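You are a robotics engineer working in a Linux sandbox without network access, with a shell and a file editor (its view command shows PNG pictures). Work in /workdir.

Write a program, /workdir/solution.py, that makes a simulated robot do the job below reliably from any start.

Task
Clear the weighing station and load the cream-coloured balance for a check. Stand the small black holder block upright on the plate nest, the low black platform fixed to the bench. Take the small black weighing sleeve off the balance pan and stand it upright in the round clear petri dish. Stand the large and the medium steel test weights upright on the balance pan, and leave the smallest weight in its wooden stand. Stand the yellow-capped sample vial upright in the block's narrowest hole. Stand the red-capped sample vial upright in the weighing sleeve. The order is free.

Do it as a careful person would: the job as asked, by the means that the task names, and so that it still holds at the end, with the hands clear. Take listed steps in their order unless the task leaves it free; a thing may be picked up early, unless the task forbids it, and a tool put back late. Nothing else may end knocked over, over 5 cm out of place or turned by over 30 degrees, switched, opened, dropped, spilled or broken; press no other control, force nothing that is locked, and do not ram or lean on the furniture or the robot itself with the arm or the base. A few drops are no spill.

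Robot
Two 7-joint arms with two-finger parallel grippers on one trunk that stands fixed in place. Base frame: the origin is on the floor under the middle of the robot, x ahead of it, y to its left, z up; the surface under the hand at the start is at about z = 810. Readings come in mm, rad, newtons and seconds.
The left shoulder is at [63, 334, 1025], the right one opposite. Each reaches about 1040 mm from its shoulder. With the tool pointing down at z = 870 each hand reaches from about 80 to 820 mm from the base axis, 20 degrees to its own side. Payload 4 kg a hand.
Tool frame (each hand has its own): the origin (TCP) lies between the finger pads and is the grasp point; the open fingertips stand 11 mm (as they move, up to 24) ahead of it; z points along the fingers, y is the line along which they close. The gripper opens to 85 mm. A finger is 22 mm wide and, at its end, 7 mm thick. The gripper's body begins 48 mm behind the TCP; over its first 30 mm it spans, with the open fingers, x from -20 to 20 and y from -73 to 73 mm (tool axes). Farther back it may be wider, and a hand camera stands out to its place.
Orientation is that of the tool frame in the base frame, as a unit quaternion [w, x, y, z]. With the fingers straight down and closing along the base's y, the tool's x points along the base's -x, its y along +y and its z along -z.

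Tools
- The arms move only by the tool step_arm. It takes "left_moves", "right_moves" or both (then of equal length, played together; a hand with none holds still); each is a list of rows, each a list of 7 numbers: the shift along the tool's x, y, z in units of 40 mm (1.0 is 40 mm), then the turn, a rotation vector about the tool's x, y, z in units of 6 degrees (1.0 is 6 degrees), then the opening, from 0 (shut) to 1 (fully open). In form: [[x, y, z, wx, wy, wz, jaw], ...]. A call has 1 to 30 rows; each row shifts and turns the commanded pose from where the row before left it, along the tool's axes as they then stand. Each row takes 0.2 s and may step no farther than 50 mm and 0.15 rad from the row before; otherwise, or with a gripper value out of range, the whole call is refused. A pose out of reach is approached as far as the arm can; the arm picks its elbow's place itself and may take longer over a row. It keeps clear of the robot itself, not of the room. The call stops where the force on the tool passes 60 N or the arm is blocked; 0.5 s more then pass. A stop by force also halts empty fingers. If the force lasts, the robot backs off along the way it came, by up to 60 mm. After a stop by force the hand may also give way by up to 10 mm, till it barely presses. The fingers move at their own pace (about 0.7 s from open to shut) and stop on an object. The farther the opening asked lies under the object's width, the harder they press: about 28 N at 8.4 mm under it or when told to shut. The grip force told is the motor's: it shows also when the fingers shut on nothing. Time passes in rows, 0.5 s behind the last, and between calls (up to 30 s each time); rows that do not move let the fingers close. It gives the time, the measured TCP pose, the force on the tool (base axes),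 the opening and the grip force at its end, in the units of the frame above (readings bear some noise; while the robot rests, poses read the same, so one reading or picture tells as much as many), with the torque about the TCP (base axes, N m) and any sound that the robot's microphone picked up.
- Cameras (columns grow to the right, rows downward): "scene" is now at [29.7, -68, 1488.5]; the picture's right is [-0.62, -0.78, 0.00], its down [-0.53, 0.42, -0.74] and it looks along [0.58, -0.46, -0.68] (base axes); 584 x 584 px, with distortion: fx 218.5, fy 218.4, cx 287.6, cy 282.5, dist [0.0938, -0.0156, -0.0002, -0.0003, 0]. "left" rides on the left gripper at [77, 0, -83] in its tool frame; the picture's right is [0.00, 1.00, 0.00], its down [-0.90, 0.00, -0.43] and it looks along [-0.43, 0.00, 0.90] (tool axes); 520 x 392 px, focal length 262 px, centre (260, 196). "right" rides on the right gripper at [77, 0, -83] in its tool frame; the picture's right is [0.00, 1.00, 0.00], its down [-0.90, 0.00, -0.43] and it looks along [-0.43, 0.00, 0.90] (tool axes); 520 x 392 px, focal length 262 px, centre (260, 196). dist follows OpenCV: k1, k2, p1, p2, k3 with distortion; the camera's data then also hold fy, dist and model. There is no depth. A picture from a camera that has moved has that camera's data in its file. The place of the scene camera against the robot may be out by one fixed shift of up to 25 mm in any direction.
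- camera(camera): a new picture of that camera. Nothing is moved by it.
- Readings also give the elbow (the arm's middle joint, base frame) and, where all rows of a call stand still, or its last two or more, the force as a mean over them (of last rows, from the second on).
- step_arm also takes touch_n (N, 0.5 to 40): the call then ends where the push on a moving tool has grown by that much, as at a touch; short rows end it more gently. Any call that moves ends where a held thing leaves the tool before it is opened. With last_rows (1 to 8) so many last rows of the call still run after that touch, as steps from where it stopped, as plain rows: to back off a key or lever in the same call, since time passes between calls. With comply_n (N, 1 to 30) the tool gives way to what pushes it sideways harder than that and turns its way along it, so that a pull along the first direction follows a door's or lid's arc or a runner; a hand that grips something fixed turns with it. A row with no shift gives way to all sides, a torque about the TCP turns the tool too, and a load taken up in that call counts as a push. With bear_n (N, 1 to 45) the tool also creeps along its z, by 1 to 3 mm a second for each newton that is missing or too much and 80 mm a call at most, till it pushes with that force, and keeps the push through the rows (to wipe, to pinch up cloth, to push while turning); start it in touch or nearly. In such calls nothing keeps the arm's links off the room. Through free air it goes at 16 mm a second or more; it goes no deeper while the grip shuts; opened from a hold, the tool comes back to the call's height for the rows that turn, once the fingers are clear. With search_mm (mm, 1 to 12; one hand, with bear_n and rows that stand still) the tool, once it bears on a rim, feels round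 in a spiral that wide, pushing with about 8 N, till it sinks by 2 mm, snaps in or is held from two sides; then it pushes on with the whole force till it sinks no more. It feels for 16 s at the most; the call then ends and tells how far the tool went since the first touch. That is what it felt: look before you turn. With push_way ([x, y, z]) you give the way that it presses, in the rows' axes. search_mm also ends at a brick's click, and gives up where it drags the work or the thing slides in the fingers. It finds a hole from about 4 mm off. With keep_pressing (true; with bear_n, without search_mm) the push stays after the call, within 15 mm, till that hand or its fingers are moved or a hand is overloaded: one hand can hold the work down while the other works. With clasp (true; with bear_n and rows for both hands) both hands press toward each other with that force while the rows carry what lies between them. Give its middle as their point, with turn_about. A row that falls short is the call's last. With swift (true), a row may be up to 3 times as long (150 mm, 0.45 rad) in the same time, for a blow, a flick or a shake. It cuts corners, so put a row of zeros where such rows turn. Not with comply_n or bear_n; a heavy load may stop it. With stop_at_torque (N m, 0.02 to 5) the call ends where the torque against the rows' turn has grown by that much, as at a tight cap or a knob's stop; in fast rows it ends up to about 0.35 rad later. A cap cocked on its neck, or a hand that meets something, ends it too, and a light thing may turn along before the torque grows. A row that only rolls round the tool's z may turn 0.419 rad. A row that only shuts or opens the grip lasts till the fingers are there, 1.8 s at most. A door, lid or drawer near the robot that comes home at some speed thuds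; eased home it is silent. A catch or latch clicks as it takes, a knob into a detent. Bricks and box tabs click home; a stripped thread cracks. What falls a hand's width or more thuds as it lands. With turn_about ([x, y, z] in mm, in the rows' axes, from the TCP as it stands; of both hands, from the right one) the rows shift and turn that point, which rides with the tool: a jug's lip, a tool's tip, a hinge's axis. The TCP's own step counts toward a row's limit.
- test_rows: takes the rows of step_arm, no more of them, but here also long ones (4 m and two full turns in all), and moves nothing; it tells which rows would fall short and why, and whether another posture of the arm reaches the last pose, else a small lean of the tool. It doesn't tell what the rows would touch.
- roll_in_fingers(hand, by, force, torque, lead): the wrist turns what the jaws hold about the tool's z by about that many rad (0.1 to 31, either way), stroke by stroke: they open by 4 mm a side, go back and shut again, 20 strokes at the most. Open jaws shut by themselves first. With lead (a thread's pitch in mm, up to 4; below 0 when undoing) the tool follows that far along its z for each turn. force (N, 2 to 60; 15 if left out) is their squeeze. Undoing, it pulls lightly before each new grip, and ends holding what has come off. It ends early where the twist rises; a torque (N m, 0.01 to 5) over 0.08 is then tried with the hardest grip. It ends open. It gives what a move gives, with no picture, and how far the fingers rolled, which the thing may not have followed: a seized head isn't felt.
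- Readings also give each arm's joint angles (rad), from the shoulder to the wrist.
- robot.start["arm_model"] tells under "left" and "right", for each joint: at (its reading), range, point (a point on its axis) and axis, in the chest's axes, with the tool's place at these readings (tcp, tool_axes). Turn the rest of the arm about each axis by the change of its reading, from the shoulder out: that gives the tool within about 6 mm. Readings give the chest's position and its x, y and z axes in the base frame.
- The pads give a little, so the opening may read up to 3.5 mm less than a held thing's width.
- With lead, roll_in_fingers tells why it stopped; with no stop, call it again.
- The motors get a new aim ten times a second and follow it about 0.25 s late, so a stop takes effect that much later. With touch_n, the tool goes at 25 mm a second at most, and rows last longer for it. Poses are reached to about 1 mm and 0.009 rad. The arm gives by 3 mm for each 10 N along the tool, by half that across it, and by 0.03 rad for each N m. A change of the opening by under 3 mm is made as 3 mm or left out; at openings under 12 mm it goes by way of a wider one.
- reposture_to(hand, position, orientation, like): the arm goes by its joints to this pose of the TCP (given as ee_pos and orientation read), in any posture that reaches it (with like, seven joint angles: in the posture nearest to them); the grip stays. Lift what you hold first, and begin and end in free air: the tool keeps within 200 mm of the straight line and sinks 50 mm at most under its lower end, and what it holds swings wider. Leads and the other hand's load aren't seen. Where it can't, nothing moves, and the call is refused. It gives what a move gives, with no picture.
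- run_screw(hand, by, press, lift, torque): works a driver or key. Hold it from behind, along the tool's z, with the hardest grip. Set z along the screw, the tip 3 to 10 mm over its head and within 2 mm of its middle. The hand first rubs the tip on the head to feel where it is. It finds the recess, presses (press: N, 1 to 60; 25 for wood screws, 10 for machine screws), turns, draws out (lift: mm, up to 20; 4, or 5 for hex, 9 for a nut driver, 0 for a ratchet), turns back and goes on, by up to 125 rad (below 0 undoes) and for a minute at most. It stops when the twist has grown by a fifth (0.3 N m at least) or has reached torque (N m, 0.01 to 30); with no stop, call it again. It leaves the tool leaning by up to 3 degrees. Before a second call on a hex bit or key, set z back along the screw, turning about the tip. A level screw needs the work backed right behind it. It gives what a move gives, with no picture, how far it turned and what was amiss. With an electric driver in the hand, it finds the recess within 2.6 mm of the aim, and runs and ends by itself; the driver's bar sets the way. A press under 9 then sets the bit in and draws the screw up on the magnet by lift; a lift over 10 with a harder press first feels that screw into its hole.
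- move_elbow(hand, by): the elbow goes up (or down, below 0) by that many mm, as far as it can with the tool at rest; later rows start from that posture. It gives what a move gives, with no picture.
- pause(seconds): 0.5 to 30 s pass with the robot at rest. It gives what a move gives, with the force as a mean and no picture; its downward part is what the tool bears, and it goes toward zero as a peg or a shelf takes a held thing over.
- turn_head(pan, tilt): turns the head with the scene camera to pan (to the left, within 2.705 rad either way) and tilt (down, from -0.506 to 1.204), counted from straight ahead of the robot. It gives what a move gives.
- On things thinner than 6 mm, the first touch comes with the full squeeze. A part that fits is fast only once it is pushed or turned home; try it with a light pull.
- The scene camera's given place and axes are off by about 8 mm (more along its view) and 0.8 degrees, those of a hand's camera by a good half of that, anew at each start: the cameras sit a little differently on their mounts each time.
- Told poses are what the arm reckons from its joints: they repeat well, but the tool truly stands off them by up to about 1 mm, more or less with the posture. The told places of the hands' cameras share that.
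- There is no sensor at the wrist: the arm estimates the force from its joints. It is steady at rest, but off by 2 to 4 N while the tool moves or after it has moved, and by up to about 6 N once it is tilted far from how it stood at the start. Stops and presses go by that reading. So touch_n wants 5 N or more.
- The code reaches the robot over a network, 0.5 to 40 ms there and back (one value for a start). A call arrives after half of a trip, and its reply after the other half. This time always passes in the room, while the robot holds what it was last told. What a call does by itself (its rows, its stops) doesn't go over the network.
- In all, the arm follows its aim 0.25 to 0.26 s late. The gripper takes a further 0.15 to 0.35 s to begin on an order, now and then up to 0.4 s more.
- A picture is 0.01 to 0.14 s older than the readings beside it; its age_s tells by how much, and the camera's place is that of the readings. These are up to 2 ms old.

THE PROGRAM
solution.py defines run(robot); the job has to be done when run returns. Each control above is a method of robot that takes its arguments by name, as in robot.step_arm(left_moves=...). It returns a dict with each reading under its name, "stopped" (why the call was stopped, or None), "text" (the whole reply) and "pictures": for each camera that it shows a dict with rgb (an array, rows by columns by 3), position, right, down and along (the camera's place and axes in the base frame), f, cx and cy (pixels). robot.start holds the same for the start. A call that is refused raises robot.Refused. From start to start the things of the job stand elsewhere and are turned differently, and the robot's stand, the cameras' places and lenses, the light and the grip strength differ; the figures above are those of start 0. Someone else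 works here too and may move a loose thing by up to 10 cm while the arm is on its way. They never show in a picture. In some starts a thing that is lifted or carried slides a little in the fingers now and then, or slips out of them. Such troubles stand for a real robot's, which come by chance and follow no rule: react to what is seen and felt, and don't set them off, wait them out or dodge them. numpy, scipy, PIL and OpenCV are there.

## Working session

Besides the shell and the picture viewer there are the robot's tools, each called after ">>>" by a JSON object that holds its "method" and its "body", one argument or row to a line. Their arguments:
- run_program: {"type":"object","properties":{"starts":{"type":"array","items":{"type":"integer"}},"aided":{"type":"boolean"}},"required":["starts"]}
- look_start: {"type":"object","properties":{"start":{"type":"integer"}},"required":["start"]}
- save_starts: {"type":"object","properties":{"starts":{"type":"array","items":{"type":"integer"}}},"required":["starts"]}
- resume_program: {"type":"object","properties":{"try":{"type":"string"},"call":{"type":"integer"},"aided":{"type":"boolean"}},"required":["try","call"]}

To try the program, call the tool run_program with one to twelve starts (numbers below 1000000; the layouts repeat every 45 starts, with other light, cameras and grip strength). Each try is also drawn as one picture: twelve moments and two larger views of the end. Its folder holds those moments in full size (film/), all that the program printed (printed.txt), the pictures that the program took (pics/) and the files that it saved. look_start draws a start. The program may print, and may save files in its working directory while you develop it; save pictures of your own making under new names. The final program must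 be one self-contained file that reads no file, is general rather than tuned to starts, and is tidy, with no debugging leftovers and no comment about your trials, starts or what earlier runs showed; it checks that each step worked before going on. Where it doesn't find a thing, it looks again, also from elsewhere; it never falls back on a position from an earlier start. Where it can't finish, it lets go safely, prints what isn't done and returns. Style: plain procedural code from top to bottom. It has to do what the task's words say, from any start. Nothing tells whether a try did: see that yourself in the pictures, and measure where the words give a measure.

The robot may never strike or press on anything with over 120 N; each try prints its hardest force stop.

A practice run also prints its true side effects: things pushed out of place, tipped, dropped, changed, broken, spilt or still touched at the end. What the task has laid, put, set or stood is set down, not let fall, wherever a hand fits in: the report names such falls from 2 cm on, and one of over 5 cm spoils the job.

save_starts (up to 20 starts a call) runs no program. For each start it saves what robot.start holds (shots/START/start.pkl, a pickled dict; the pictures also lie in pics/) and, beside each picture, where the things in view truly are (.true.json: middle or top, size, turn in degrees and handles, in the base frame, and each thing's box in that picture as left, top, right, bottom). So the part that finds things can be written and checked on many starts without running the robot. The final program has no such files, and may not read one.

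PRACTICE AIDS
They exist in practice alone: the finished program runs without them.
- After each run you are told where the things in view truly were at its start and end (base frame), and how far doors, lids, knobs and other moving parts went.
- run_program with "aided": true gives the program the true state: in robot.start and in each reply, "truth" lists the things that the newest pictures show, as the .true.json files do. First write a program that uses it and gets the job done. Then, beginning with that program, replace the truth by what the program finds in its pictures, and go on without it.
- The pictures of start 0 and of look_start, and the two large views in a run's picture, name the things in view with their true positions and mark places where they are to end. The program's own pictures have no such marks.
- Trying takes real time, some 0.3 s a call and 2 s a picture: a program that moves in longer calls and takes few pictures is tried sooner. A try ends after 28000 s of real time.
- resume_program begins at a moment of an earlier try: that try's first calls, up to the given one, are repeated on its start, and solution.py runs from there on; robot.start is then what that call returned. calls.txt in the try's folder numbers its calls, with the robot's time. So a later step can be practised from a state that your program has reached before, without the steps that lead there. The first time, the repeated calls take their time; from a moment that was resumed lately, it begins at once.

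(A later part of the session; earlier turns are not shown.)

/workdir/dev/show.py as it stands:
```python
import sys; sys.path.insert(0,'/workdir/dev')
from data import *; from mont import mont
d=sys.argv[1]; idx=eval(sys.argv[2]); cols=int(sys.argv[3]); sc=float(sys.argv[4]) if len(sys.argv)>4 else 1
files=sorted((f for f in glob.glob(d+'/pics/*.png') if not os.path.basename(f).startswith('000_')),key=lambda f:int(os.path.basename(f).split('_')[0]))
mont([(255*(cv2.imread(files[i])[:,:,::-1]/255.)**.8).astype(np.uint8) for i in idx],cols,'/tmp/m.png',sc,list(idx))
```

```bash
cd /workdir; cat src/90_job.py src/40_move.py
```

```text
# ---------------------------------------------------------------- picking up and setting down

def first_free(hand, pose, offsets, gap):
    """The pose shifted by the first of the offsets (up, back) that leaves the arm some ease and room."""
    options = np.array([shifted(pose, up, back) for up, back in offsets])
    good = (strain(hand, options) < 0.97) & (clearance(hand, options, gap, load=load_of(hand)) > 7)
    return options[good.argmax() if good.any() else -1]


def headroom(name, thing, pose):
    """How far the hand must rise from the pose for its fingers to be well over the thing."""
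    tilt = np.radians(pose[4])
    tips = pose[2] - FINGER_LENGTH * np.cos(tilt) - FINGER_HALF * abs(np.sin(tilt))
    return corners_of(name, thing)[:, 2].max() + 10 - tips


def let_go(hand, gap, up, back=0.0):
    set_fingers(hand, gap)
    state["held"] = None
    move(hand, shifted(pose_now(hand), up, back), step=10)


def pick_up(name, plan):
    """Close in on the thing, looking again on the way, and grip it; True if it is in the hand."""
    hand, pick, planned, back = plan["hand"], plan["pick"], state["things"][name], plan["slant"]
    up, views = SLANT_RISE if back else headroom(name, planned, pick), []
    offsets = [(up + 45, 45), (up + 45, 0), (up + 25, 30), (up + 15, 0), (up, 0)]
    if back:
        offsets = [(up + 45, back), (2.2 * up, 2.2 * back), (up + 25, back), (1.5 * up, 1.5 * back), (up, back)]
    set_fingers(hand, plan["gap"])
    if not travel(hand, first_free(hand, pick, offsets, plan["gap"])):
        return False
    for _ in range(2):
        views.append(look(hand))
        if not still_there(name, views):
            return False
        thing = state["things"][name]
        heading = plan["pick"][3] + thing["turn"] - planned["turn"]
        pick = poses_holding(hand, thing["at"], [heading], pick[4], plan["hold"])[0]
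        if not move(hand, shifted(pick, up, back), step=5, rest=1, touch_n=12):
            move(hand, shifted(pose_now(hand), 30, back), step=10)
            return False
    if not move(hand, pick, step=4, rest=1, touch_n=12):
        move(hand, shifted(pose_now(hand), up, back), step=10)
        return False
    set_fingers(hand, 0.0)
    mistaken = name in RIVAL and not plan["lying"] and abs(finger_gap(hand) - SHAPES[RIVAL[name]]["width"]) < 1.2
    if mistaken:
        swap_weights()
    if mistaken or not -3 < finger_gap(hand) - plan["width"] < 6:
        let_go(hand, plan["gap"], up, back)
        return False
    at, axes = tool_frame(hand)
    plan["place_hold"] = (plan["place_hold"] + (thing["at"] - at) @ axes - plan["hold"]) * [1, 0, 1]
    state["held"] = dict(name=name, hand=hand, load=(corners_of(name, thing) - at) @ axes, turn=thing["turn"] - heading)
    del state["things"][name]
    move(hand, shifted(pose_now(hand), SLANT_RISE, back), step=5)
    return True


def touch_down(hand, level, force=6):
    """Go down toward the level until the load twice meets something at one height."""
    goal, last = shifted(pose_now(hand), level - pose_now(hand)[2]), np.inf
    for _ in range(5):
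        move(hand, goal, step=1.5, touch_n=force)
        height = pose_now(hand)[2]
        if not state["reading"]["stopped"] or last - height < 1.2 or not still_held(hand):
            return
        last = height
        move(hand, shifted(pose_now(hand), 2.5))


def leaning(rim, hold, side, start, end, count):
    """Poses that take a vial from one (lean, aside, up) to another, counted from the pose that stands it on the rim."""
    lean, aside, up = np.linspace(start, end, count + 1)[1:].T
    across, low_edge = side * axes_at(rim)[:, 1], hold + [0, 7.5 * side, 0]
    at = rim[:3] + (axes_at(rim) - axes_of(*rim[3:], side * lean)) @ low_edge + np.outer(aside, across) + np.outer(up, [0, 0, 1])
    return np.column_stack([at, np.tile(rim[3:], (count, 1)), side * lean])


def hook_in(name, plan, rim):
    """Dip the low edge of a leaning vial into its hole, bring it to the far wall and right it there; True if it went in."""
    hand, hold, short, beyond = plan["hand"], plan["place_hold"], -2.2, 1.2
    options = np.vstack([leaning(rim, hold, side, [-1, short, 0], [17, short, 0], 4) for side in (1, -1)])
    hard = np.maximum(strain(hand, options), strain(hand, shifted(options, up=28)))
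    room = clearance(hand, options, finger_gap(hand), HOLDERS[name][0])
    lean = options[np.argmin(hard - np.minimum(room, 30) / 30 - abs(options[:, 5]) / 3 + 10 * (hard > 0.95) + 10 * (room < 4)), 5]
    side, lean, high = np.sign(lean), abs(lean), pose_now(hand)[2] - rim[2]
    steer(hand, leaning(rim, hold, side, [0, 0, high], [lean, short, high], 4))
    level = pose_now(hand)[2] - high
    steer(hand, leaning(rim, hold, side, [lean, short, high], [lean, short, -5], 25), touch_n=6)
    up = pose_now(hand)[2] - level
    if up > 1 and state["reading"]["stopped"]:  # the vial has slid down in the fingers
        plan["place_hold"] = hold - np.array([0, 0, up]) @ axes_at(rim)
    elif up <= 1 and still_held(hand):
        steer(hand, leaning(rim, hold, side, [lean, short, up], [lean, beyond, up - 1], 8))
        if steer(hand, leaning(rim, hold, side, [lean, beyond, up - 1], [0, beyond / 2, -6], 12), touch_n=8) and pose_now(hand)[2] < rim[2] - 3:
            return True
    steer(hand, leaning(rim, hold, side, [lean, 0, up + 3], [0, 0, up + 15], 4))
    return False


def aim_at_holder(name, plan):
    """Look at the holder and at a vial in the fingers, and correct the plan; False if the holder is gone."""
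    view = look(plan["hand"])
    if not (still_held(plan["hand"]) and track(HOLDERS[name][0], [view])):
        return False
    if "vial" in name:
        vial = dict(at=view["at"] + view["axes"] @ plan["place_hold"], turn=0.0, lying=False)
        sureness, vial = measure(name, vial, [view], masked=False)
        if sureness > 1:
            plan["place_hold"] = (vial["at"] - view["at"]) @ view["axes"]
    plan["target"] = seat(name)
    return True


def bring_over(name, plan, depth):
    """Bring the load over its target; the pose at which it should rest there, or None."""
    hand, place = plan["hand"], plan["place"]
    if plan["final"] and name in HOLDERS:
        offsets = [(depth + up, share * (15 + 1.3 * place[4])) for share in (1, 0.7, 0.4) for up in (28, 50, 75)]
        if not (travel(hand, first_free(hand, place, offsets, finger_gap(hand))) and aim_at_holder(name, plan)):
            return None
    place = poses_holding(hand, plan["target"], [place[3]], plan["place_tilt"], plan["place_hold"])[0]
    over = first_free(hand, place, [(depth + 28, 0), (depth + 16, 0)], finger_gap(hand))
    return place if travel(hand, over) and move_exactly(hand, over) and still_held(hand) else None


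def lower_load(name, plan):
    """Lower the load onto its target, a vial into its hole; True once it rests there."""
    hand, depth = plan["hand"], HOLDERS[name][2] if plan["final"] and name in HOLDERS else 0
    for back in (0, 0, 2, -2):
        place = bring_over(name, plan, depth)
        if place is None:
            return False
        if not depth or hook_in(name, plan, shifted(place, depth, back)):
            touch_down(hand, place[2] - 10)
            if depth and pose_now(hand)[2] > place[2] + 5:
                touch_down(hand, place[2] - 10, 10)
            if not depth or pose_now(hand)[2] < place[2] + 11:
                return still_held(hand)
        if not (still_held(hand) and move(hand, shifted(pose_now(hand), 20), step=4)):
            return False
    return False


def set_down(name, plan):
    """Carry the load to the plan's target, let go once it rests there, and see that it stands."""
    hand = plan["hand"]
    if lower_load(name, plan):
        thing = dict(at=plan["target"], turn=state["held"]["turn"] + plan["place"][3], lying=plan["lying"])
        let_go(hand, plan["gap"], max(headroom(name, thing, pose_now(hand)), 10))
        state["things"][name] = thing
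        views = [look(hand)]
        if plan["lying"] or name == "block" and plan["tilt"] != plan["place_tilt"]:
            forget(name)
        else:
            track(name, views)
        if plan["final"] and name in ("sleeve", "yellow vial"):
            track(HOLDERS[name][0], views)


def carry(name, plan):
    """Move one thing as planned; if it can't be set down there, stand it on a free spot of the bench."""
    hand, origin = plan["hand"], state["things"][name]["at"]
    state["tries"][name] += 1
    if not pick_up(name, plan):
        state["failed"].append(dict(hand=hand, pose=plan["pick"]))
        forget(name)
        return
    if still_held(hand):
        set_down(name, plan)
    if state["held"] and still_held(hand):
        state["failed"].append(dict(hand=hand, pose=plan["place"]))
        spots = [spot for spot in free_spots(name, pose_now(hand)) if all(apart(spot, at) > 160 for at in state["lost"].values())]
        for spot in spots[:12] + [origin]:
            aside = best_place(name, [dict(plan, final=False)], [spot])
            if np.isfinite(aside["cost"]) and state["held"] and still_held(hand):
                set_down(name, aside)
    if state["held"]:
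        if still_held(hand):
            touch_down(hand, BENCH_Z)
            let_go(hand, plan["gap"], 50)
        else:
            let_go(hand, 0.0, 40)
        state["lost"][name] = np.r_[pose_now(hand)[:2], BENCH_Z]


# ---------------------------------------------------------------- the job

def begin(robot):
    """Raise and park both arms, and learn from their first pictures how the hand cameras sit."""
    state.clear()
    state.update({"robot": robot, "reading": robot.start, "bench": None, "things": {}, "lost": dict.fromkeys(SHAPES),
                  "doubts": {}, "held": None, "failed": [], "tries": dict.fromkeys(SHAPES, 0), "heading": {}, "gap": dict.fromkeys(SIDE, OPEN),
                  "parked": dict.fromkeys(SIDE, False), "mount": {}, "finger views": {"left": [], "right": []}})
    for hand in SIDE:
        view_of(hand, robot.start["pictures"][hand])
        spin = np.degrees(robot.start[hand + "_joint angles"][6])
        state["heading"][hand] = bearing(hand, tool_frame(hand)[0]) - SIDE[hand] * spin
    for hand in SIDE:
        move(hand, high_pose(hand, bearing(hand, pose_now(hand))))
        look(hand)
        park(hand)
        look(hand)
        calibrate(hand)


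def check_work():
    """Look at every thing again from two sides; what isn't where it should be, or was never found, counts as lost."""
    things = state["things"]
    state["lost"].update({name: None for name in SHAPES if name not in things})
    for names in (("dish", "red vial", "sleeve"), ("block", "yellow vial"), ("large weight", "medium weight")):
        placed = [name for name in names if in_place(name)]
        views = look_at(np.mean([middle_of(name, things[name]) for name in placed], 0), 190, 2) if placed else []
        for name in placed if views else []:
            track(name, views, judge)


def run(robot):
    begin(robot)
    if not find_bench():
        print("Nothing is done: the weighing station was not found.")
        return
    find_everything()
    checked = False
    for _ in range(60):
        name, plan = next_carry()
        if name:
            carry(name, plan)
        elif checked:
            break
        else:
            check_work()
        checked = not name
        find_lost()
    for hand in SIDE:
        park(hand)
    undone = [name + (" is not in its place" if name in state["things"] else " was not found") for name in SHAPES if not in_place(name)]
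    print("Not done: " + "; ".join(undone) + "." if undone else "Everything is in its place.")
# ---------------------------------------------------------------- moving

def tool_frame(hand):
    w, x, y, z = state["reading"][hand + "_orientation"]
    return np.array(state["reading"][hand + "_ee_pos"]), Rotation.from_quat([x, y, z, w]).as_matrix()


def pose_now(hand):
    at, axes = tool_frame(hand)
    heading = np.degrees(np.arctan2(axes[0, 1], -axes[1, 1]))
    heading = state["heading"][hand] + wrap(heading - state["heading"][hand])
    return np.r_[at, heading, np.degrees(np.arctan2(axes[2, 0], -axes[2, 2]))]


def finger_gap(hand):
    return state["reading"][hand + "_finger_gap"]


def load_of(hand):
    """Points around what the hand holds, in the tool frame, or None."""
    return state["held"]["load"] if state["held"] and state["held"]["hand"] == hand else None


def command(control, **arguments):
    """Give the robot an order; True if it was neither refused nor stopped."""
    try:
        state["reading"] = getattr(state["robot"], control)(**arguments)
    except state["robot"].Refused:
        return False
    return not state["reading"]["stopped"]


def play(hand, rows, **options):
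    rows = [[float(value) for value in (*row, state["gap"][hand] / OPEN)] for row in rows]
    return all(command("step_arm", **{hand + "_moves": rows[first:first + 30]}, **options) for first in range(0, len(rows), 30))


def steer(hand, poses, **options):
    """Take the tool through these poses, each in as few rows as it can."""
    (at, axes), rows = tool_frame(hand), []
    for pose in poses:
        shift, turn = pose[:3] - at, Rotation.from_matrix(axes.T @ axes_at(pose)).as_rotvec()
        count = 1 + int(max(np.linalg.norm(shift) / 48, np.linalg.norm(turn) / 0.14))
        for _ in range(count):
            rows.append(np.r_[shift @ axes / 40, np.degrees(turn) / 6] / count)
            axes = axes @ Rotation.from_rotvec(turn / count).as_matrix()
        at = pose[:3]
    return play(hand, rows, **options)


def move(hand, pose, step=36.0, rest=0, **options):
    """Go straight to the pose; True if the hand got there."""
    went = steer(hand, [*between(pose_now(hand), pose, step, 7.0)] + [pose] * rest, **options)
    state["heading"][hand] = pose[3] if went else pose_now(hand)[3]
    return went and np.abs(pose_now(hand) - pose).max() < 7


def move_exactly(hand, pose):
    went = move(hand, pose, step=15, rest=2)
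    for _ in range(3):
        if went and apart(pose_now(hand), pose) > 0.35:
            went = move(hand, pose, rest=2)
    return went


def set_fingers(hand, gap):
    if gap != state["gap"][hand]:
        state["gap"][hand] = gap
        play(hand, [np.zeros(6)] * 4)


def still_held(hand):
    """Whether the fingers, once they have had time to shut further, are still kept apart by the load."""
    if state["reading"]["stopped"]:
        play(hand, [np.zeros(6)] * 4)
    return finger_gap(hand) > 5


def wound_up(hand):
    joints = np.array(state["reading"][hand + "_joint angles"])
    plain = posture(hand, pose_now(hand))[2]
    return abs(joints - plain)[[0, 2]].max() > 1.2 or plain[5] > 0.5 and abs(joints - plain)[[4, 6]].max() > 1.6


def straighten_arm(hand):
    """Bring an arm that stands high above the room back to its plain elbow-up posture."""
    pose = pose_now(hand)
    x, y, z, w = Rotation.from_matrix(axes_at(pose)).as_quat()
    command("reposture_to", hand=hand, position=pose[:3].tolist(), orientation=[w, x, y, z], like=posture(hand, pose)[2].tolist())


def raise_elbow(hand):
    sunk = posture(hand, pose_now(hand))[0][2] - state["reading"][hand + "_elbow"][2]
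    if sunk > 30:
        command("move_elbow", hand=hand, by=float(sunk))


def follow(hand, goal):
    corners = route(hand, pose_now(hand), goal, finger_gap(hand), load_of(hand))
    for pose in corners or []:
        if not move(hand, pose):
            return False
        raise_elbow(hand)
    return corners is not None


def high_pose(hand, direction, radius=500.0, tilt=10.0):
    return np.r_[shoulder(hand)[:2] + turned([radius, 0], direction), HIGH, direction, tilt]


def swing(hand, goal):
    """Go round the shoulder, above everything in the room."""
    start = bearing(hand, pose_now(hand))
    arc = bearing(hand, goal) - start
    for share in np.linspace(0, 1, 2 + int(abs(arc) / 50))[1:-1]:
        move(hand, high_pose(hand, start + share * arc), step=45)
    return move(hand, goal, step=45)


def rise_high(hand):
    for _ in range(4):
        pose = pose_now(hand)
        if pose[2] > HIGH - 15 or follow(hand, high_pose(hand, bearing(hand, pose))):
            return True
        move(hand, shifted(pose_now(hand), up=40), step=10)
    return False


def park(hand):
    if not state["parked"][hand] and rise_high(hand):
        swing(hand, high_pose(hand, 75.0 * SIDE[hand]))
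        if wound_up(hand):
            straighten_arm(hand)
        state["parked"][hand] = True


def travel(hand, goal):
    """Take a hand to a pose by a free path, with the other arm out of the way."""
    park("left" if hand == "right" else "right")
    if state["parked"][hand]:
        state["parked"][hand] = False
        swing(hand, high_pose(hand, bearing(hand, goal)))
    loaded = load_of(hand) is not None
    if (loaded or not wound_up(hand)) and follow(hand, goal):
        return True
    if loaded and not still_held(hand) or not rise_high(hand):
        return False
    straighten_arm(hand)
    return follow(hand, goal)
```

```bash
cd /workdir; cat src/30_plan.py | sed -n 100,254p; cat dev/exp_drop.py; cat dev/lt
```

```text
                  for grip in grips if abs(grip["tilt"]) >= 20 for back in (14, SHAPES[name]["radius"] + 28)]
    for gap in {grip["gap"] for grip in grips}:
        alike = [grip for grip in grips if grip["gap"] == gap]
        for hand in SIDE:
            groups = [poses_holding(hand, thing["at"], grip["headings"], grip["tilt"], grip["hold"]) for grip in alike]
            for grip, (pose, cost) in zip(alike, best_poses(hand, name, groups, gap, [grip["slant"] for grip in alike])):
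                if np.isfinite(cost):
                    found.append(dict(grip, hand=hand, pick=pose, cost=grip["cost"] + cost))
    return sorted(found, key=lambda grip: grip["cost"])


def finishing(grips):
    """The grips with which the thing can go to its end place; the risk of missing that adds to their cost."""
    return [dict(grip, cost=grip["cost"] + grip["risk"], final=True) for grip in grips if np.isfinite(grip["risk"])]


def laying_headings(hand, target, grip):
    """Headings that lay a thing down with its top toward the arm, so that it can be stood up next."""
    return bearing(hand, target) + SWIVELS[abs(wrap(SWIVELS - grip["turn"])) > 115]


def best_place(name, grips, targets):
    """The cheapest plan that sets the thing down on one of the targets with one of the grips."""
    best = dict(cost=np.inf)
    for hand in SIDE:
        own = [grip for grip in grips if grip["hand"] == hand]
        for target in targets if own else []:
            groups = [poses_holding(hand, target, laying_headings(hand, target, grip) if grip["lying"] else None,
                                    grip["place_tilt"], grip["place_hold"]) for grip in own]
            for grip, (pose, cost) in zip(own, best_poses(hand, name, groups, max(grip["gap"] for grip in own), [0] * len(own))):
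                if grip["cost"] + cost < best["cost"]:
                    best = dict(grip, cost=grip["cost"] + cost, place=pose, target=target)
    return best


def seat(name):
    """Where the thing's foot belongs in its holder, as the holder stands now."""
    holder, floor, _ = HOLDERS[name]
    stand = state["things"][holder]
    return stand["at"] + turned(np.r_[NARROW_HOLE * (holder == "block"), floor], stand["turn"])


def in_place(name):
    things = state["things"]
    if name not in things or things[name]["lying"]:
        return False
    at = things[name]["at"]
    if name in HOLDERS:
        return in_place(HOLDERS[name][0]) and apart(at, seat(name)) < (31 if name == "sleeve" else 8) and abs(at[2] - seat(name)[2]) < 5
    if name == "block":
        return at[2] == NEST_Z and (abs(to_bench(at)[:2]) < [32, 16]).all()
    return name == "dish" or at[2] == PAN_Z and (abs(to_bench(at)[:2] - PAN) < [30, 22]).all()


def targets(name):
    """Free places where the thing is to end."""
    if name in HOLDERS and not in_place(HOLDERS[name][0]):
        return [from_bench([0, 0, NEST_Z + 25])]
    if "vial" in name:
        return [seat(name)]
    if name == "sleeve":
        spots = seat(name) + [[0, 0, 0]]
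    elif name == "block":
        spots = from_bench([[0, 0, NEST_Z]])
    else:
        crowded = any(thing["at"][2] == PAN_Z for other, thing in state["things"].items() if other != name)
        spots = from_bench([[*(PAN + (x, y)), PAN_Z] for x in ((-19, 19) if crowded else (17,)) for y in (-10, 10)])
    return list(spots[distance_to(loose_solids(name), spots) > SHAPES[name]["radius"] + 4])


def free_spots(name, near):
    """Places on the bench where the thing can stand well clear of everything, the nearest first."""
    x, y = np.meshgrid(np.arange(-100, 400, 50.0), np.arange(-130, 550, 50.0))
    spots = surface_under(from_bench(np.column_stack([x.ravel(), y.ravel()])))
    spots = spots[(spots[:, 2] == BENCH_Z) & (apart(spots, near) > 30)]
    spots = spots[distance_to(np.vstack([FIXED_SOLIDS[2:], loose_solids(name)]), spots) > SHAPES[name]["radius"] + 45]
    return spots[apart(spots, near).argsort()]


def plan_carry(name):
    """The best way to bring a thing to its place: in one go, or first to a spot on the bench."""
    thing, goals = state["things"][name], targets(name)
    ready = name not in HOLDERS or in_place(HOLDERS[name][0])
    for cramped in (False, True):
        grips = picks(name, thing, cramped)
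        best = best_place(name, finishing(grips)[:150], goals if ready else [])
        if best["cost"] < 3.5:
            return best
    few = [grip for hand in SIDE for grip in [grip for grip in grips if grip["hand"] == hand][:12]]
    for spot in free_spots(name, thing["at"]) if few and goals else []:
        detour = 2.5 + apart(spot, thing["at"]) / 300
        if grips[0]["cost"] + detour > best["cost"]:
            break
        first = best_place(name, few, [spot])
        if first["cost"] + detour < best["cost"]:
            there = dict(at=spot, turn=thing["turn"] + first["place"][3] - first["pick"][3], lying=first["lying"] and thing["lying"])
            again = picks(name, there)
            second = best_place(name, again, [spot]) if there["lying"] else best_place(name, finishing(again), goals)
            if first["cost"] + detour + second["cost"] < best["cost"]:
                best = dict(first, cost=first["cost"] + detour + second["cost"], final=False)
    return best


def next_carry():
    """The thing to move next and its plan: first what lies or is hard to reach, then what is easiest."""
    things, choices = state["things"], []
    for name in [name for name in things if not in_place(name) and state["tries"][name] < 14]:
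        urgent = things[name]["lying"] or min(apart(things[name]["at"], shoulder(hand)) for hand in SIDE) > 990
        waits = name in HOLDERS and not in_place(HOLDERS[name][0])
        waits |= "weight" in name and "sleeve" in things and things["sleeve"]["at"][2] == PAN_Z
        if urgent or not waits:
            plan = plan_carry(name)
            if np.isfinite(plan["cost"]):
                choices.append((plan["cost"] - 20 * urgent + 2 * state["tries"][name], name, plan))
    return min(choices, key=lambda choice: choice[0])[1:] if choices else (None, None)


def between(start, end, step, turn):
    change = np.abs(end - start)
    count = int(np.ceil(max(np.linalg.norm(change[:3]) / step, (change[3] + change[4]) / turn, 1)))
    return np.linspace(start, end, count + 1)[1:]


def route(hand, start, goal, gap, load=None):
    """Corner poses of a low, free path that rises, crosses over the loose things and comes down."""
    ends = np.array([start, goal])
    hang = FINGER_LENGTH if load is None else -(axes_at(ends) @ load.T)[:, 2].min()
    floor = BENCH_Z + SHAPES["block"]["height"] + 14 + hang
    rng, options = np.random.default_rng(0), []
    for height in np.arange(floor, HIGH + 30, 20):
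        options.append([np.r_[end[:2], max(end[2], height), end[3:]] for end in ends])
    for i in range(600):
        first, last = (np.r_[end[:2], max(end[2], rng.uniform(floor - 25, floor + 120)), end[3:]] for end in ends)
        via = first + (last - first) * rng.uniform(0.1, 0.9) + rng.normal(0, [130, 130, 0, 25, 12 * (load is None)])
        via[2] = rng.uniform(floor, HIGH + 20)
        options.append([shifted(first, back=i % 2 * rng.uniform(-30, 50)), via, shifted(last, back=i % 2 * rng.uniform(-30, 50))])

    def length(corners):
        steps = np.diff([start, *corners, goal], axis=0) * [1, 1, 1 if load is None else 3, 1, 1]
        return np.linalg.norm(steps, axis=1).sum() + 80 * len(corners)

    at_ends, options = clearance(hand, ends, gap, load=load), sorted(options, key=length)
    for limit, margin in ((0.8, 22), (0.97, 14), (1.05, 8)):
        for corners in options:
            path = np.array([start, *corners, goal])
            poses = np.vstack([between(a, b, 15, 6) for a, b in zip(path, path[1:])])
            away = apart(poses[:, None], ends) + abs(poses[:, None, 3:] - ends[:, 3:]).sum(-1)
            if (strain(hand, poses) > np.maximum(limit, (strain(hand, ends) + 0.08 - away / 1500).max(1))).any():
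                continue
            needed = np.minimum(margin, (np.minimum(0.8 * at_ends, 8) - 0.3 + 0.12 * away).min(1))
            if (clearance(hand, poses, gap, load=load) >= needed).all():
                return [pose for pose, before in zip(path[1:], path) if np.abs(pose - before).max() > 0.01]
    return None



DROP = dict(rng=None, names=[], left=None)
_pick_up2, _play = pick_up, play
def pick_up(name, plan):
    if DROP["rng"] is None:
        DROP["rng"] = np.random.default_rng(int(abs(state["bench"][0]) * 100 + state["reading"]["time"]))
        DROP["names"] = list(DROP["rng"].choice(["block", "sleeve", "red vial", "yellow vial", "large weight", "medium weight"], 3, replace=False))
    DROP["left"] = None
    r = _pick_up2(name, plan)
    if r and name in DROP["names"] and plan["final"]:
        DROP["left"] = DROP["rng"].uniform(0, 1) * (apart(plan["pick"], plan["place"]) + 110)
    return r
def play(hand, rows, **options):
    if DROP["left"] is not None and load_of(hand) is not None and not options:
        at, axes = tool_frame(hand)
        for k, row in enumerate(rows):
            at = at + axes @ np.array(row[:3]) * 40; axes = axes @ Rotation.from_rotvec(np.radians(np.array(row[3:6]) * 6)).as_matrix()
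            DROP["left"] -= np.linalg.norm(row[:3]) * 40
            foot = (at + load_of(hand) @ axes.T); foot = np.r_[foot.mean(0)[:2], foot[:, 2].min()]
            under = surface_under(foot[None] + np.array([[0, 0, 0], [15, 0, 0], [-15, 0, 0], [0, 15, 0], [0, -15, 0]]))[:, 2]
            if DROP["left"] < 0 and np.isfinite(under).all() and foot[2] - under[0] < 115 and k < 26:
                name = state["held"]["name"]; DROP["names"].remove(name); DROP["left"] = None
                j = max(k - 2, 0); part = [list(map(float, r)) for r in rows[:k + 1]] + [[0.0] * 6] * 3; wide = min((finger_gap(hand) + 8) / OPEN, 1)
                command("step_arm", **{hand + "_moves": [r + [0.0 if i < j else wide] for i, r in enumerate(part)]})
                _play(hand, [np.zeros(6)] * 5); note("> forget DROPPED", name, to_bench(foot))
                state["reading"]["stopped"] = "dropped"
                return False
    return _play(hand, rows, **options)
#!/bin/bash
# lt run t0 t1 : notes between sim times, without the coarse candidates
grep '^##' /workdir/runs/$1/log.txt | awk -v a=$2 -v b=$3 '{t=substr($2,2)+0} t>=a && t<=b' | grep -v ' r 3 ' | sed -E 's/^## //; s/ +measure / /; s/ views ([0-9]+) r 7/ v\1/' | cut -c1-${4:-170}
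```

```bash
cd /workdir; ls runs | tail -12; dev/lt 043_start45043 320 700 | cut -c1-220 | head -120
```

```text
042_start45035
042_start45036
043_start45003
043_start45007
043_start45019
043_start45028
043_start45035
043_start45037
043_start45038
043_start45040
043_start45043
043_start45044
t320 p34 < pick_up True 18.00
t327 p34 > forget DROPPED medium weight [182.8,368.2,903.7]
t328 p34 TRAVEL FAILED left [704.8,-236.7,927.5,-41.3,38.0] [578.9,-339.6,936.3,-66.0,38.1]
t328 p34 < set_down medium weight held True 0.00
t329 p34 > search_around [180.7,375.5,825.0] ['medium weight']
t364 p38 medium weight v2 sure 1.14 bench [95.3,280.7,810.0] shift [-3.5,7.5] err[-242.5,-114.1] tilt 90 
t373 p40 medium weight v4 sure 0.93 bench [91.7,277.1,810.0] shift [-3.6,-3.6] err[-246.1,-117.8] tilt 90 
t383 p42 lying medium weight v2 sure 0.97 bench [100.3,283.1,810.0] shift [0.6,-6.9] err[-237.5,-111.8] tilt 90 
t383 p42 < identify medium weight False
t416 p45 > straighten_arm left
t484 p56 medium weight v2 sure 0.88 bench [426.9,584.3,810.0] shift [8.5,2.8] err[89.5,189.1] tilt 90 
t496 p58 medium weight v2 sure 0.36 bench [-238.7,-64.5,810.0] shift [5.6,-0.1] err[-576.9,-458.9] tilt 90 
t496 p58 < identify medium weight False
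t496 p58 > search_around [40.0,565.0,830.0] ['medium weight']
t521 p62 lying medium weight v2 sure 0.48 bench [-34.1,566.2,810.0] shift [1.9,-0.5] err[-371.6,171.5] tilt 90 
t546 p64 medium weight v2 sure 0.33 bench [-91.8,534.6,810.0] shift [-5.0,6.1] err[-429.4,140.0] tilt 90 
t546 p64 < identify medium weight False
t546 p64 > search_around [170.0,500.0,830.0] ['medium weight']
t568 p68 lying medium weight v2 sure 0.74 bench [51.4,577.0,810.0] shift [7.6,5.1] err[-286.1,182.2] tilt 90 
t576 p70 medium weight v2 sure 1.17 bench [57.7,575.5,810.0] shift [-8.6,2.8] err[-279.8,180.7] tilt 90 
t576 p70 < identify medium weight False
t576 p70 > search_around [45.0,435.0,830.0] ['medium weight']
t590 p71 > straighten_arm left
t620 p74 lying medium weight v2 sure 0.40 bench [96.4,585.6,810.0] shift [-1.0,7.4] err[-241.0,190.7] tilt 90 
t635 p76 lying medium weight v2 sure 0.39 bench [-0.9,581.1,810.0] shift [-5.2,3.1] err[-338.4,186.3] tilt 90 
t635 p76 < identify medium weight False
t635 p76 > search_around [-80.0,500.0,830.0] ['medium weight']
t673 p80 medium weight v2 sure 1.07 bench [-49.0,512.8,810.0] shift [0.4,-1.6] err[-386.6,118.1] tilt 90 
t686 p82 medium weight v4 sure 0.85 bench [-47.5,511.8,810.0] shift [1.5,-1.0] err[-385.1,117.1] tilt 90 
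t686 p82 < identify medium weight False
t686 p82 > search_around [30.0,150.0,830.0] ['medium weight']
```

```bash
cd /workdir; ls runs/043_start45043 | head; cat runs/043_start45043/printed.txt | tail -30 | cut -c1-250; python3 dev/show.py runs/043_start45043 "[34,35,36,37,38,39]" 3
```

```text
calls.txt
film
film.png
log.txt
pics
printed.txt
shots.pkl
solution.py
Everything is in its place.
sim 9527 s, cpu 1834 s, 1397 pictures, tries 0241181
```

View /tmp/m.png

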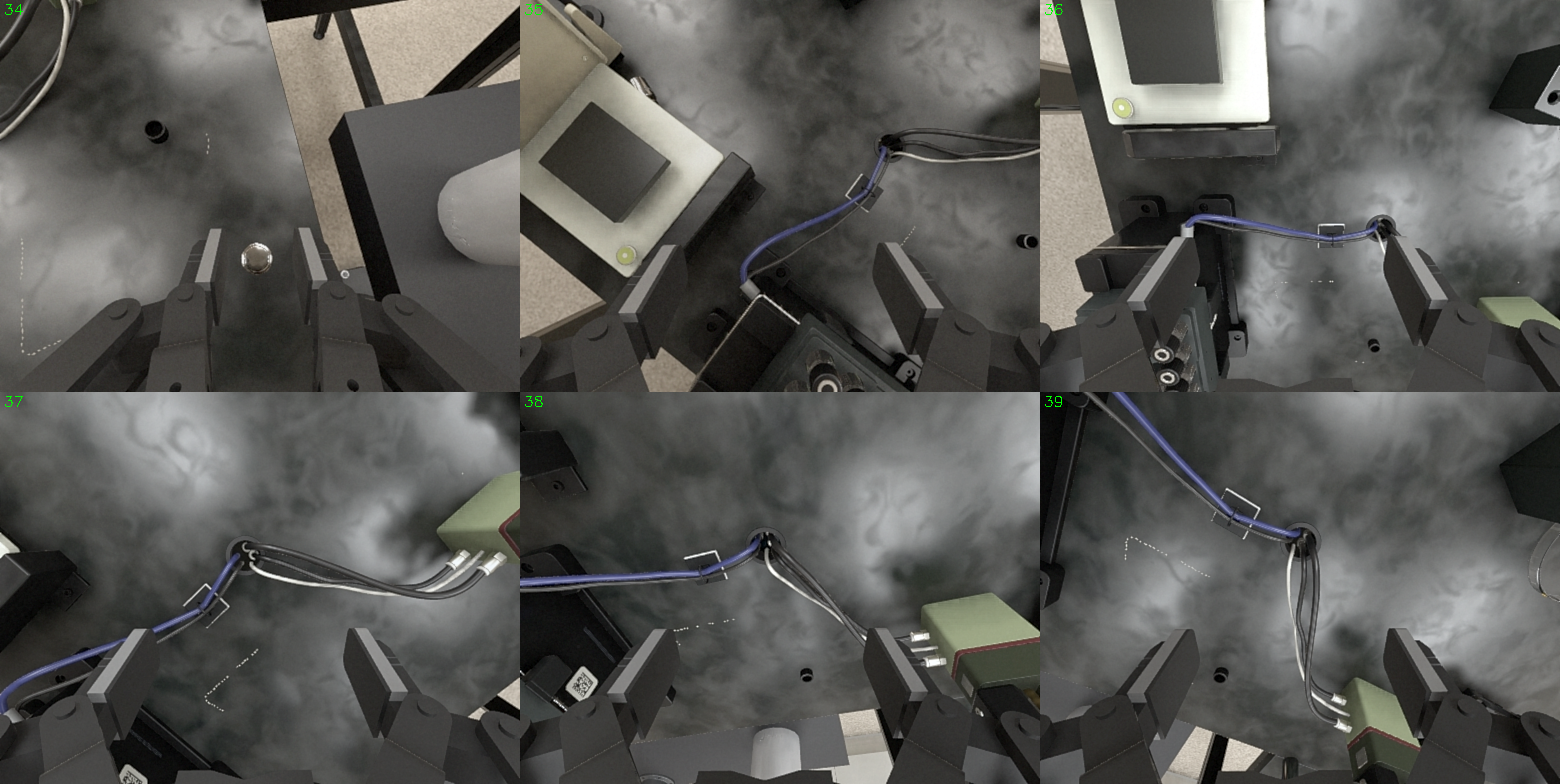

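```bash
cd /workdir; dev/lt 043_start45043 9000 9600 | grep -v identify | tail -32; echo; dev/lt 043_start45043 0 9600 | grep -E 'sure 1\.[2-9]' | grep medium | awk 'NR%1==0' | head -50
```

```text
t9236 p1342 > search_around [130.0,-130.0,830.0] ['medium weight']
t9261 p1346 lying medium weight v2 sure 0.83 bench [190.6,-197.1,810.0] shift [-3.2,-3.0] err[-132.8,-596.0] tilt 90 
t9269 p1348 lying medium weight v2 sure 0.83 bench [192.3,-197.1,810.0] shift [-1.5,-3.0] err[-131.1,-596.0] tilt 90 
t9269 p1348 > search_around [300.0,-80.0,830.0] ['medium weight']
t9293 p1352 medium weight v2 sure 0.63 bench [426.6,-52.8,810.0] shift [3.5,-3.4] err[103.4,-452.1] tilt 90 
t9301 p1354 medium weight v2 sure 0.81 bench [426.2,-32.7,810.0] shift [2.2,4.4] err[103.0,-432.0] tilt 90 
t9301 p1354 > search_around [340.0,110.0,830.0] ['medium weight']
t9326 p1358 lying medium weight v2 sure 0.40 bench [192.2,63.1,810.0] shift [2.9,6.2] err[-130.9,-335.9] tilt 90 
t9332 p1360 lying medium weight v2 sure 0.44 bench [195.2,52.8,814.0] shift [-2.1,-4.5] err[-127.9,-346.1] tilt 90 
t9332 p1360 > search_around [150.0,100.0,830.0] ['medium weight']
t9351 p1364 lying medium weight v2 sure 0.81 bench [15.0,26.6,839.0] shift [-4.0,-4.8] err[-308.2,-372.2] tilt 90 
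t9351 p1364 > search_around [140.0,290.0,830.0] ['medium weight']
t9375 p1368 medium weight v2 sure 0.81 bench [47.4,241.1,810.0] shift [-3.5,-6.0] err[-275.5,-157.6] tilt 90 
t9384 p1370 medium weight v2 sure 0.78 bench [56.4,250.3,810.0] shift [-5.1,-2.9] err[-266.5,-148.5] tilt 90 
t9384 p1370 > search_around [330.0,290.0,830.0] ['medium weight']
t9410 p1374 lying medium weight v2 sure 0.92 bench [408.4,382.3,810.0] shift [-1.0,-0.9] err[85.7,-16.9] tilt 90 
t9419 p1376 lying medium weight v2 sure 0.26 bench [190.4,194.7,810.0] shift [-4.0,-6.5] err[-132.6,-204.2] tilt 90 
t9419 p1376 > search_around [280.0,470.0,830.0] ['medium weight']
t9441 p1380 medium weight v2 sure 1.35 bench [313.4,468.2,868.0] shift [-3.9,3.4] err[-9.2,69.1] tilt 90 
t9458 p1382 medium weight v4 sure 1.31 bench [313.4,468.3,868.0] shift [0.0,0.1] err[-9.2,69.2] tilt 90 
t9466 p1384 lying medium weight v2 sure 0.78 bench [266.6,413.4,846.0] shift [-3.9,1.5] err[-56.1,14.3] tilt 90 
t9466 p1384 > search_around [110.0,540.0,830.0] ['medium weight']
t9487 p1388 medium weight v2 sure 0.68 bench [144.2,472.9,810.0] shift [4.2,-7.4] err[-178.4,74.0] tilt 90 
t9493 p1390 lying medium weight v2 sure 0.80 bench [237.8,526.8,846.0] shift [4.2,2.1] err[-84.8,127.8] tilt 90 
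t9493 p1390 > check_work
t9500 p1392 dish v2 sure 3.16 bench [224.1,68.2,810.0] shift [0.2,0.8] err[1.0,-0.8] 
t9500 p1392 red vial v2 sure 3.04 bench [224.1,68.1,817.0] shift [0.5,0.4] err[1.0,0.1] 
t9500 p1392 filled sleeve v2 sure 1.41 bench [224.9,68.4,814.0] shift [2.0,1.0] err[0.8,0.4] 
t9506 p1394 filled block v2 sure 2.39 bench [-1.6,0.2,839.0] shift [-0.1,0.6] err[0.2,-0.5] dturn 0.3 
t9506 p1394 yellow vial v2 sure 3.55 bench [17.0,-1.2,864.0] shift [0.2,0.8] err[0.8,0.1] 
t9517 p1396 large weight v2 sure 1.78 bench [314.6,471.0,868.0] shift [3.1,-3.8] err[1.0,-1.1] 
t9517 p1396 medium weight v2 sure 1.40 bench [315.1,473.2,868.0] shift [1.8,4.9] err[-7.5,74.1] tilt 90 

t309 p33 medium weight v1 sure 1.83 bench [-115.4,379.7,810.0] shift [0.0,2.0] err[-0.2,2.1] 
t309 p33 medium weight v1 sure 1.83 bench [-115.4,379.7,810.0] shift [0.0,0.0] err[-0.2,2.1] 
t726 p86 medium weight v2 sure 1.26 bench [-15.9,159.1,810.0] shift [4.8,2.8] err[-353.9,-235.6] tilt 90 
t797 p94 medium weight v2 sure 1.26 bench [-16.0,158.2,810.0] shift [1.5,2.8] err[-354.0,-236.5] tilt 90 
t940 p116 lying medium weight v2 sure 1.34 bench [337.3,392.0,810.0] shift [-0.1,0.4] err[-0.4,-3.1] tilt 90 
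t1346 p180 lying medium weight v2 sure 1.34 bench [337.4,392.8,810.0] shift [-0.5,0.8] err[-0.3,-2.4] tilt 90 
t1368 p182 lying medium weight v4 sure 1.21 bench [337.4,393.8,810.0] shift [0.0,1.0] err[-0.3,-1.4] tilt 90 
t1377 p184 lying medium weight v2 sure 1.39 bench [337.4,393.8,810.0] shift [-0.5,1.8] err[-0.3,-1.4] tilt 90 
t1400 p186 lying medium weight v4 sure 1.26 bench [336.9,393.9,810.0] shift [-0.5,0.1] err[-0.8,-1.2] tilt 90 
t1833 p250 medium weight v2 sure 1.28 bench [-15.8,158.8,810.0] shift [5.0,2.0] err[-338.7,-239.9] tilt 90 
t1911 p260 medium weight v2 sure 1.30 bench [-15.3,158.3,810.0] shift [2.5,2.5] err[-338.3,-240.4] tilt 90 
t2286 p312 medium weight v2 sure 1.25 bench [-21.0,154.3,810.0] shift [-2.2,-2.0] err[-344.0,-244.4] tilt 90 
t3561 p469 medium weight v2 sure 1.21 bench [-14.3,158.2,810.0] shift [3.1,2.6] err[-337.3,-240.5] tilt 90 
t3904 p517 medium weight v2 sure 1.36 bench [-17.0,155.2,810.0] shift [1.2,-1.2] err[-340.0,-243.5] tilt 90 
t4004 p537 medium weight v2 sure 1.20 bench [426.7,-54.2,810.0] shift [4.8,-4.8] err[103.5,-453.5] tilt 90 
t4561 p629 medium weight v2 sure 1.32 bench [-15.5,159.4,810.0] shift [4.9,2.0] err[-338.5,-239.3] tilt 90 
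t5095 p703 medium weight v2 sure 1.23 bench [425.0,-49.5,810.0] shift [2.0,-7.6] err[101.7,-448.7] tilt 90 
t5626 p792 medium weight v2 sure 1.25 bench [-15.5,158.7,810.0] shift [5.4,2.5] err[-338.5,-240.0] tilt 90 
t6682 p953 medium weight v2 sure 1.30 bench [-15.5,158.3,810.0] shift [5.2,1.0] err[-338.5,-240.4] tilt 90 
t6770 p963 medium weight v2 sure 1.37 bench [-16.5,154.7,810.0] shift [1.6,-1.1] err[-339.5,-244.0] tilt 90 
t7056 p1009 medium weight v2 sure 1.22 bench [-18.0,151.1,810.0] shift [0.4,-5.2] err[-341.0,-247.6] tilt 90 
t7704 p1114 medium weight v2 sure 1.34 bench [-15.8,158.7,810.0] shift [5.2,2.4] err[-338.7,-240.0] tilt 90 
t8078 p1166 medium weight v2 sure 1.20 bench [-17.3,151.1,810.0] shift [0.9,-5.4] err[-340.2,-247.6] tilt 90 
t8333 p1214 lying medium weight v4 sure 1.20 bench [408.5,389.6,810.0] shift [-0.6,0.0] err[85.8,-9.6] tilt 90 
t8749 p1278 medium weight v2 sure 1.24 bench [-15.8,160.1,810.0] shift [5.1,4.1] err[-338.7,-238.6] tilt 90 
t9155 p1332 medium weight v2 sure 1.30 bench [-16.0,158.4,810.0] shift [2.8,0.4] err[-339.0,-240.3] tilt 90 
t9441 p1380 medium weight v2 sure 1.35 bench [313.4,468.2,868.0] shift [-3.9,3.4] err[-9.2,69.1] tilt 90 
t9458 p1382 medium weight v4 sure 1.31 bench [313.4,468.3,868.0] shift [0.0,0.1] err[-9.2,69.2] tilt 90 
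t9517 p1396 medium weight v2 sure 1.40 bench [315.1,473.2,868.0] shift [1.8,4.9] err[-7.5,74.1] tilt 90 
```

```bash
cd /workdir; dev/lt 043_start45037 2900 3600 | grep -v identify | tail -22; echo; dev/lt 043_start45037 500 3600 | grep -E 'sure 1\.[1-9]' | grep medium | head -30; echo;  dev/lt 043_start45028 370 3600 | grep -E 'sure 1\.[1-9]' | grep large | head -30
```

```text
t2986 p373 > search_around [150.0,100.0,830.0] ['medium weight']
t2997 p375 > search_around [140.0,290.0,830.0] ['medium weight']
t3022 p379 medium weight v2 sure 1.03 bench [95.8,285.0,810.0] shift [1.6,6.4] err[309.2,-43.8] tilt 90 
t3033 p381 medium weight v4 sure 0.97 bench [98.0,278.7,810.0] shift [2.2,-6.2] err[311.5,-50.1] tilt 90 
t3041 p383 medium weight v2 sure 0.92 bench [109.6,285.6,810.0] shift [2.4,-6.5] err[323.1,-43.2] tilt 90 
t3050 p385 lying medium weight v4 sure 0.87 bench [94.4,289.5,810.0] shift [-3.6,2.9] err[307.8,-39.3] tilt 90 
t3050 p385 > search_around [330.0,290.0,830.0] ['medium weight']
t3070 p389 lying medium weight v2 sure 0.67 bench [235.1,410.3,846.0] shift [1.0,2.6] err[448.6,81.4] tilt 90 
t3075 p391 lying medium weight v2 sure 0.84 bench [233.9,412.1,846.0] shift [-4.4,2.9] err[447.5,83.2] tilt 90 
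t3075 p391 > search_around [280.0,470.0,830.0] ['medium weight']
t3094 p395 lying medium weight v2 sure 0.82 bench [232.7,474.6,846.0] shift [0.0,-5.9] err[446.3,145.7] tilt 90 
t3099 p397 lying medium weight v2 sure 0.75 bench [231.8,521.3,846.0] shift [3.8,3.9] err[445.4,192.5] tilt 90 
t3099 p397 > search_around [110.0,540.0,830.0] ['medium weight']
t3115 p401 medium weight v2 sure 0.84 bench [143.4,472.9,810.0] shift [3.9,-5.9] err[357.0,144.1] tilt 90 
t3115 p401 > check_work
t3128 p403 dish v2 sure 2.27 bench [362.6,153.2,810.0] shift [2.0,0.6] err[-0.0,1.3] 
t3128 p403 red vial v2 sure 2.65 bench [359.2,151.5,817.0] shift [0.5,-0.1] err[-0.4,0.5] 
t3128 p403 filled sleeve v2 sure 1.35 bench [359.1,151.9,814.0] shift [-0.1,-0.6] err[-0.5,1.9] 
t3140 p405 filled block v2 sure 2.18 bench [-0.1,-0.9,839.0] shift [0.0,0.1] err[0.2,0.4] dturn -0.2 
t3140 p405 yellow vial v2 sure 2.74 bench [-18.0,0.5,864.0] shift [0.4,0.2] err[0.3,0.8] 
t3156 p407 large weight v2 sure 1.58 bench [311.9,471.9,868.0] shift [-0.4,-0.5] err[-1.6,-0.0] 
t3156 p407 medium weight v2 sure 1.24 bench [313.8,469.2,868.0] shift [1.9,0.9] err[527.3,140.3] tilt 90 

t504 p46 medium weight v1 sure 1.57 bench [-133.8,213.9,810.0] shift [1.1,0.6] err[0.6,1.2] 
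t504 p46 medium weight v1 sure 1.57 bench [-133.8,213.9,810.0] shift [0.0,0.0] err[0.6,1.2] 
t508 p47 medium weight v2 sure 1.95 bench [-134.5,212.5,810.0] shift [-0.1,0.1] err[-0.1,-0.2] 
t848 p93 medium weight v2 sure 1.39 bench [-77.7,560.1,810.0] shift [1.0,4.4] err[135.9,231.4] tilt 90 
t888 p97 medium weight v2 sure 1.35 bench [-16.1,157.0,810.0] shift [3.5,-1.1] err[197.3,-171.8] tilt 90 
t910 p99 medium weight v4 sure 1.31 bench [-16.3,157.1,810.0] shift [-0.1,0.1] err[197.1,-171.6] tilt 90 
t1052 p125 medium weight v4 sure 1.13 bench [405.4,373.0,810.0] shift [0.0,0.2] err[618.9,44.0] tilt 90 
t2147 p253 medium weight v2 sure 1.35 bench [-15.6,156.2,810.0] shift [1.2,-1.9] err[197.8,-172.5] tilt 90 
t2187 p255 medium weight v4 sure 1.11 bench [-16.5,152.7,810.0] shift [-0.9,-3.5] err[196.9,-176.0] tilt 90 
t2405 p283 medium weight v4 sure 1.25 bench [311.9,468.3,868.0] shift [2.5,-6.5] err[525.4,139.4] tilt 90 
t2524 p301 medium weight v2 sure 1.28 bench [-15.8,157.2,810.0] shift [4.0,-0.4] err[197.6,-171.5] tilt 90 
t2548 p303 medium weight v4 sure 1.21 bench [-16.1,157.2,810.0] shift [-0.4,0.0] err[197.3,-171.5] tilt 90 
t2691 p331 medium weight v4 sure 1.14 bench [406.5,375.0,810.0] shift [-0.2,-0.2] err[620.0,46.0] tilt 90 
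t2846 p353 medium weight v2 sure 1.28 bench [-15.5,155.9,810.0] shift [2.0,1.0] err[197.9,-172.8] tilt 90 
t3156 p407 medium weight v2 sure 1.24 bench [313.8,469.2,868.0] shift [1.9,0.9] err[527.3,140.3] tilt 90 

t542 p63 large weight v2 sure 1.21 bench [426.4,-17.7,810.0] shift [2.1,7.8] err[820.7,123.2] 
t546 p65 large weight v4 sure 1.19 bench [426.9,-16.9,810.0] shift [-0.2,1.0] err[820.4,124.2] 
t1129 p155 large weight v2 sure 1.23 bench [426.7,-27.9,810.0] shift [5.1,7.9] err[828.1,116.2] 
t1134 p157 large weight v4 sure 1.21 bench [427.0,-19.0,810.0] shift [-6.1,6.5] err[822.0,122.7] 
t1139 p159 large weight v2 sure 1.23 bench [426.9,-10.5,810.0] shift [5.8,8.4] err[816.0,128.7] 
t1144 p161 large weight v4 sure 1.29 bench [427.0,-15.3,810.0] shift [3.4,-3.4] err[819.3,125.3] 
t1160 p165 large weight v2 sure 1.22 bench [425.0,6.8,810.0] shift [4.9,7.0] err[802.3,139.6] 
t1164 p167 large weight v4 sure 1.27 bench [424.8,5.9,810.0] shift [0.5,-0.8] err[802.8,138.8] 
```

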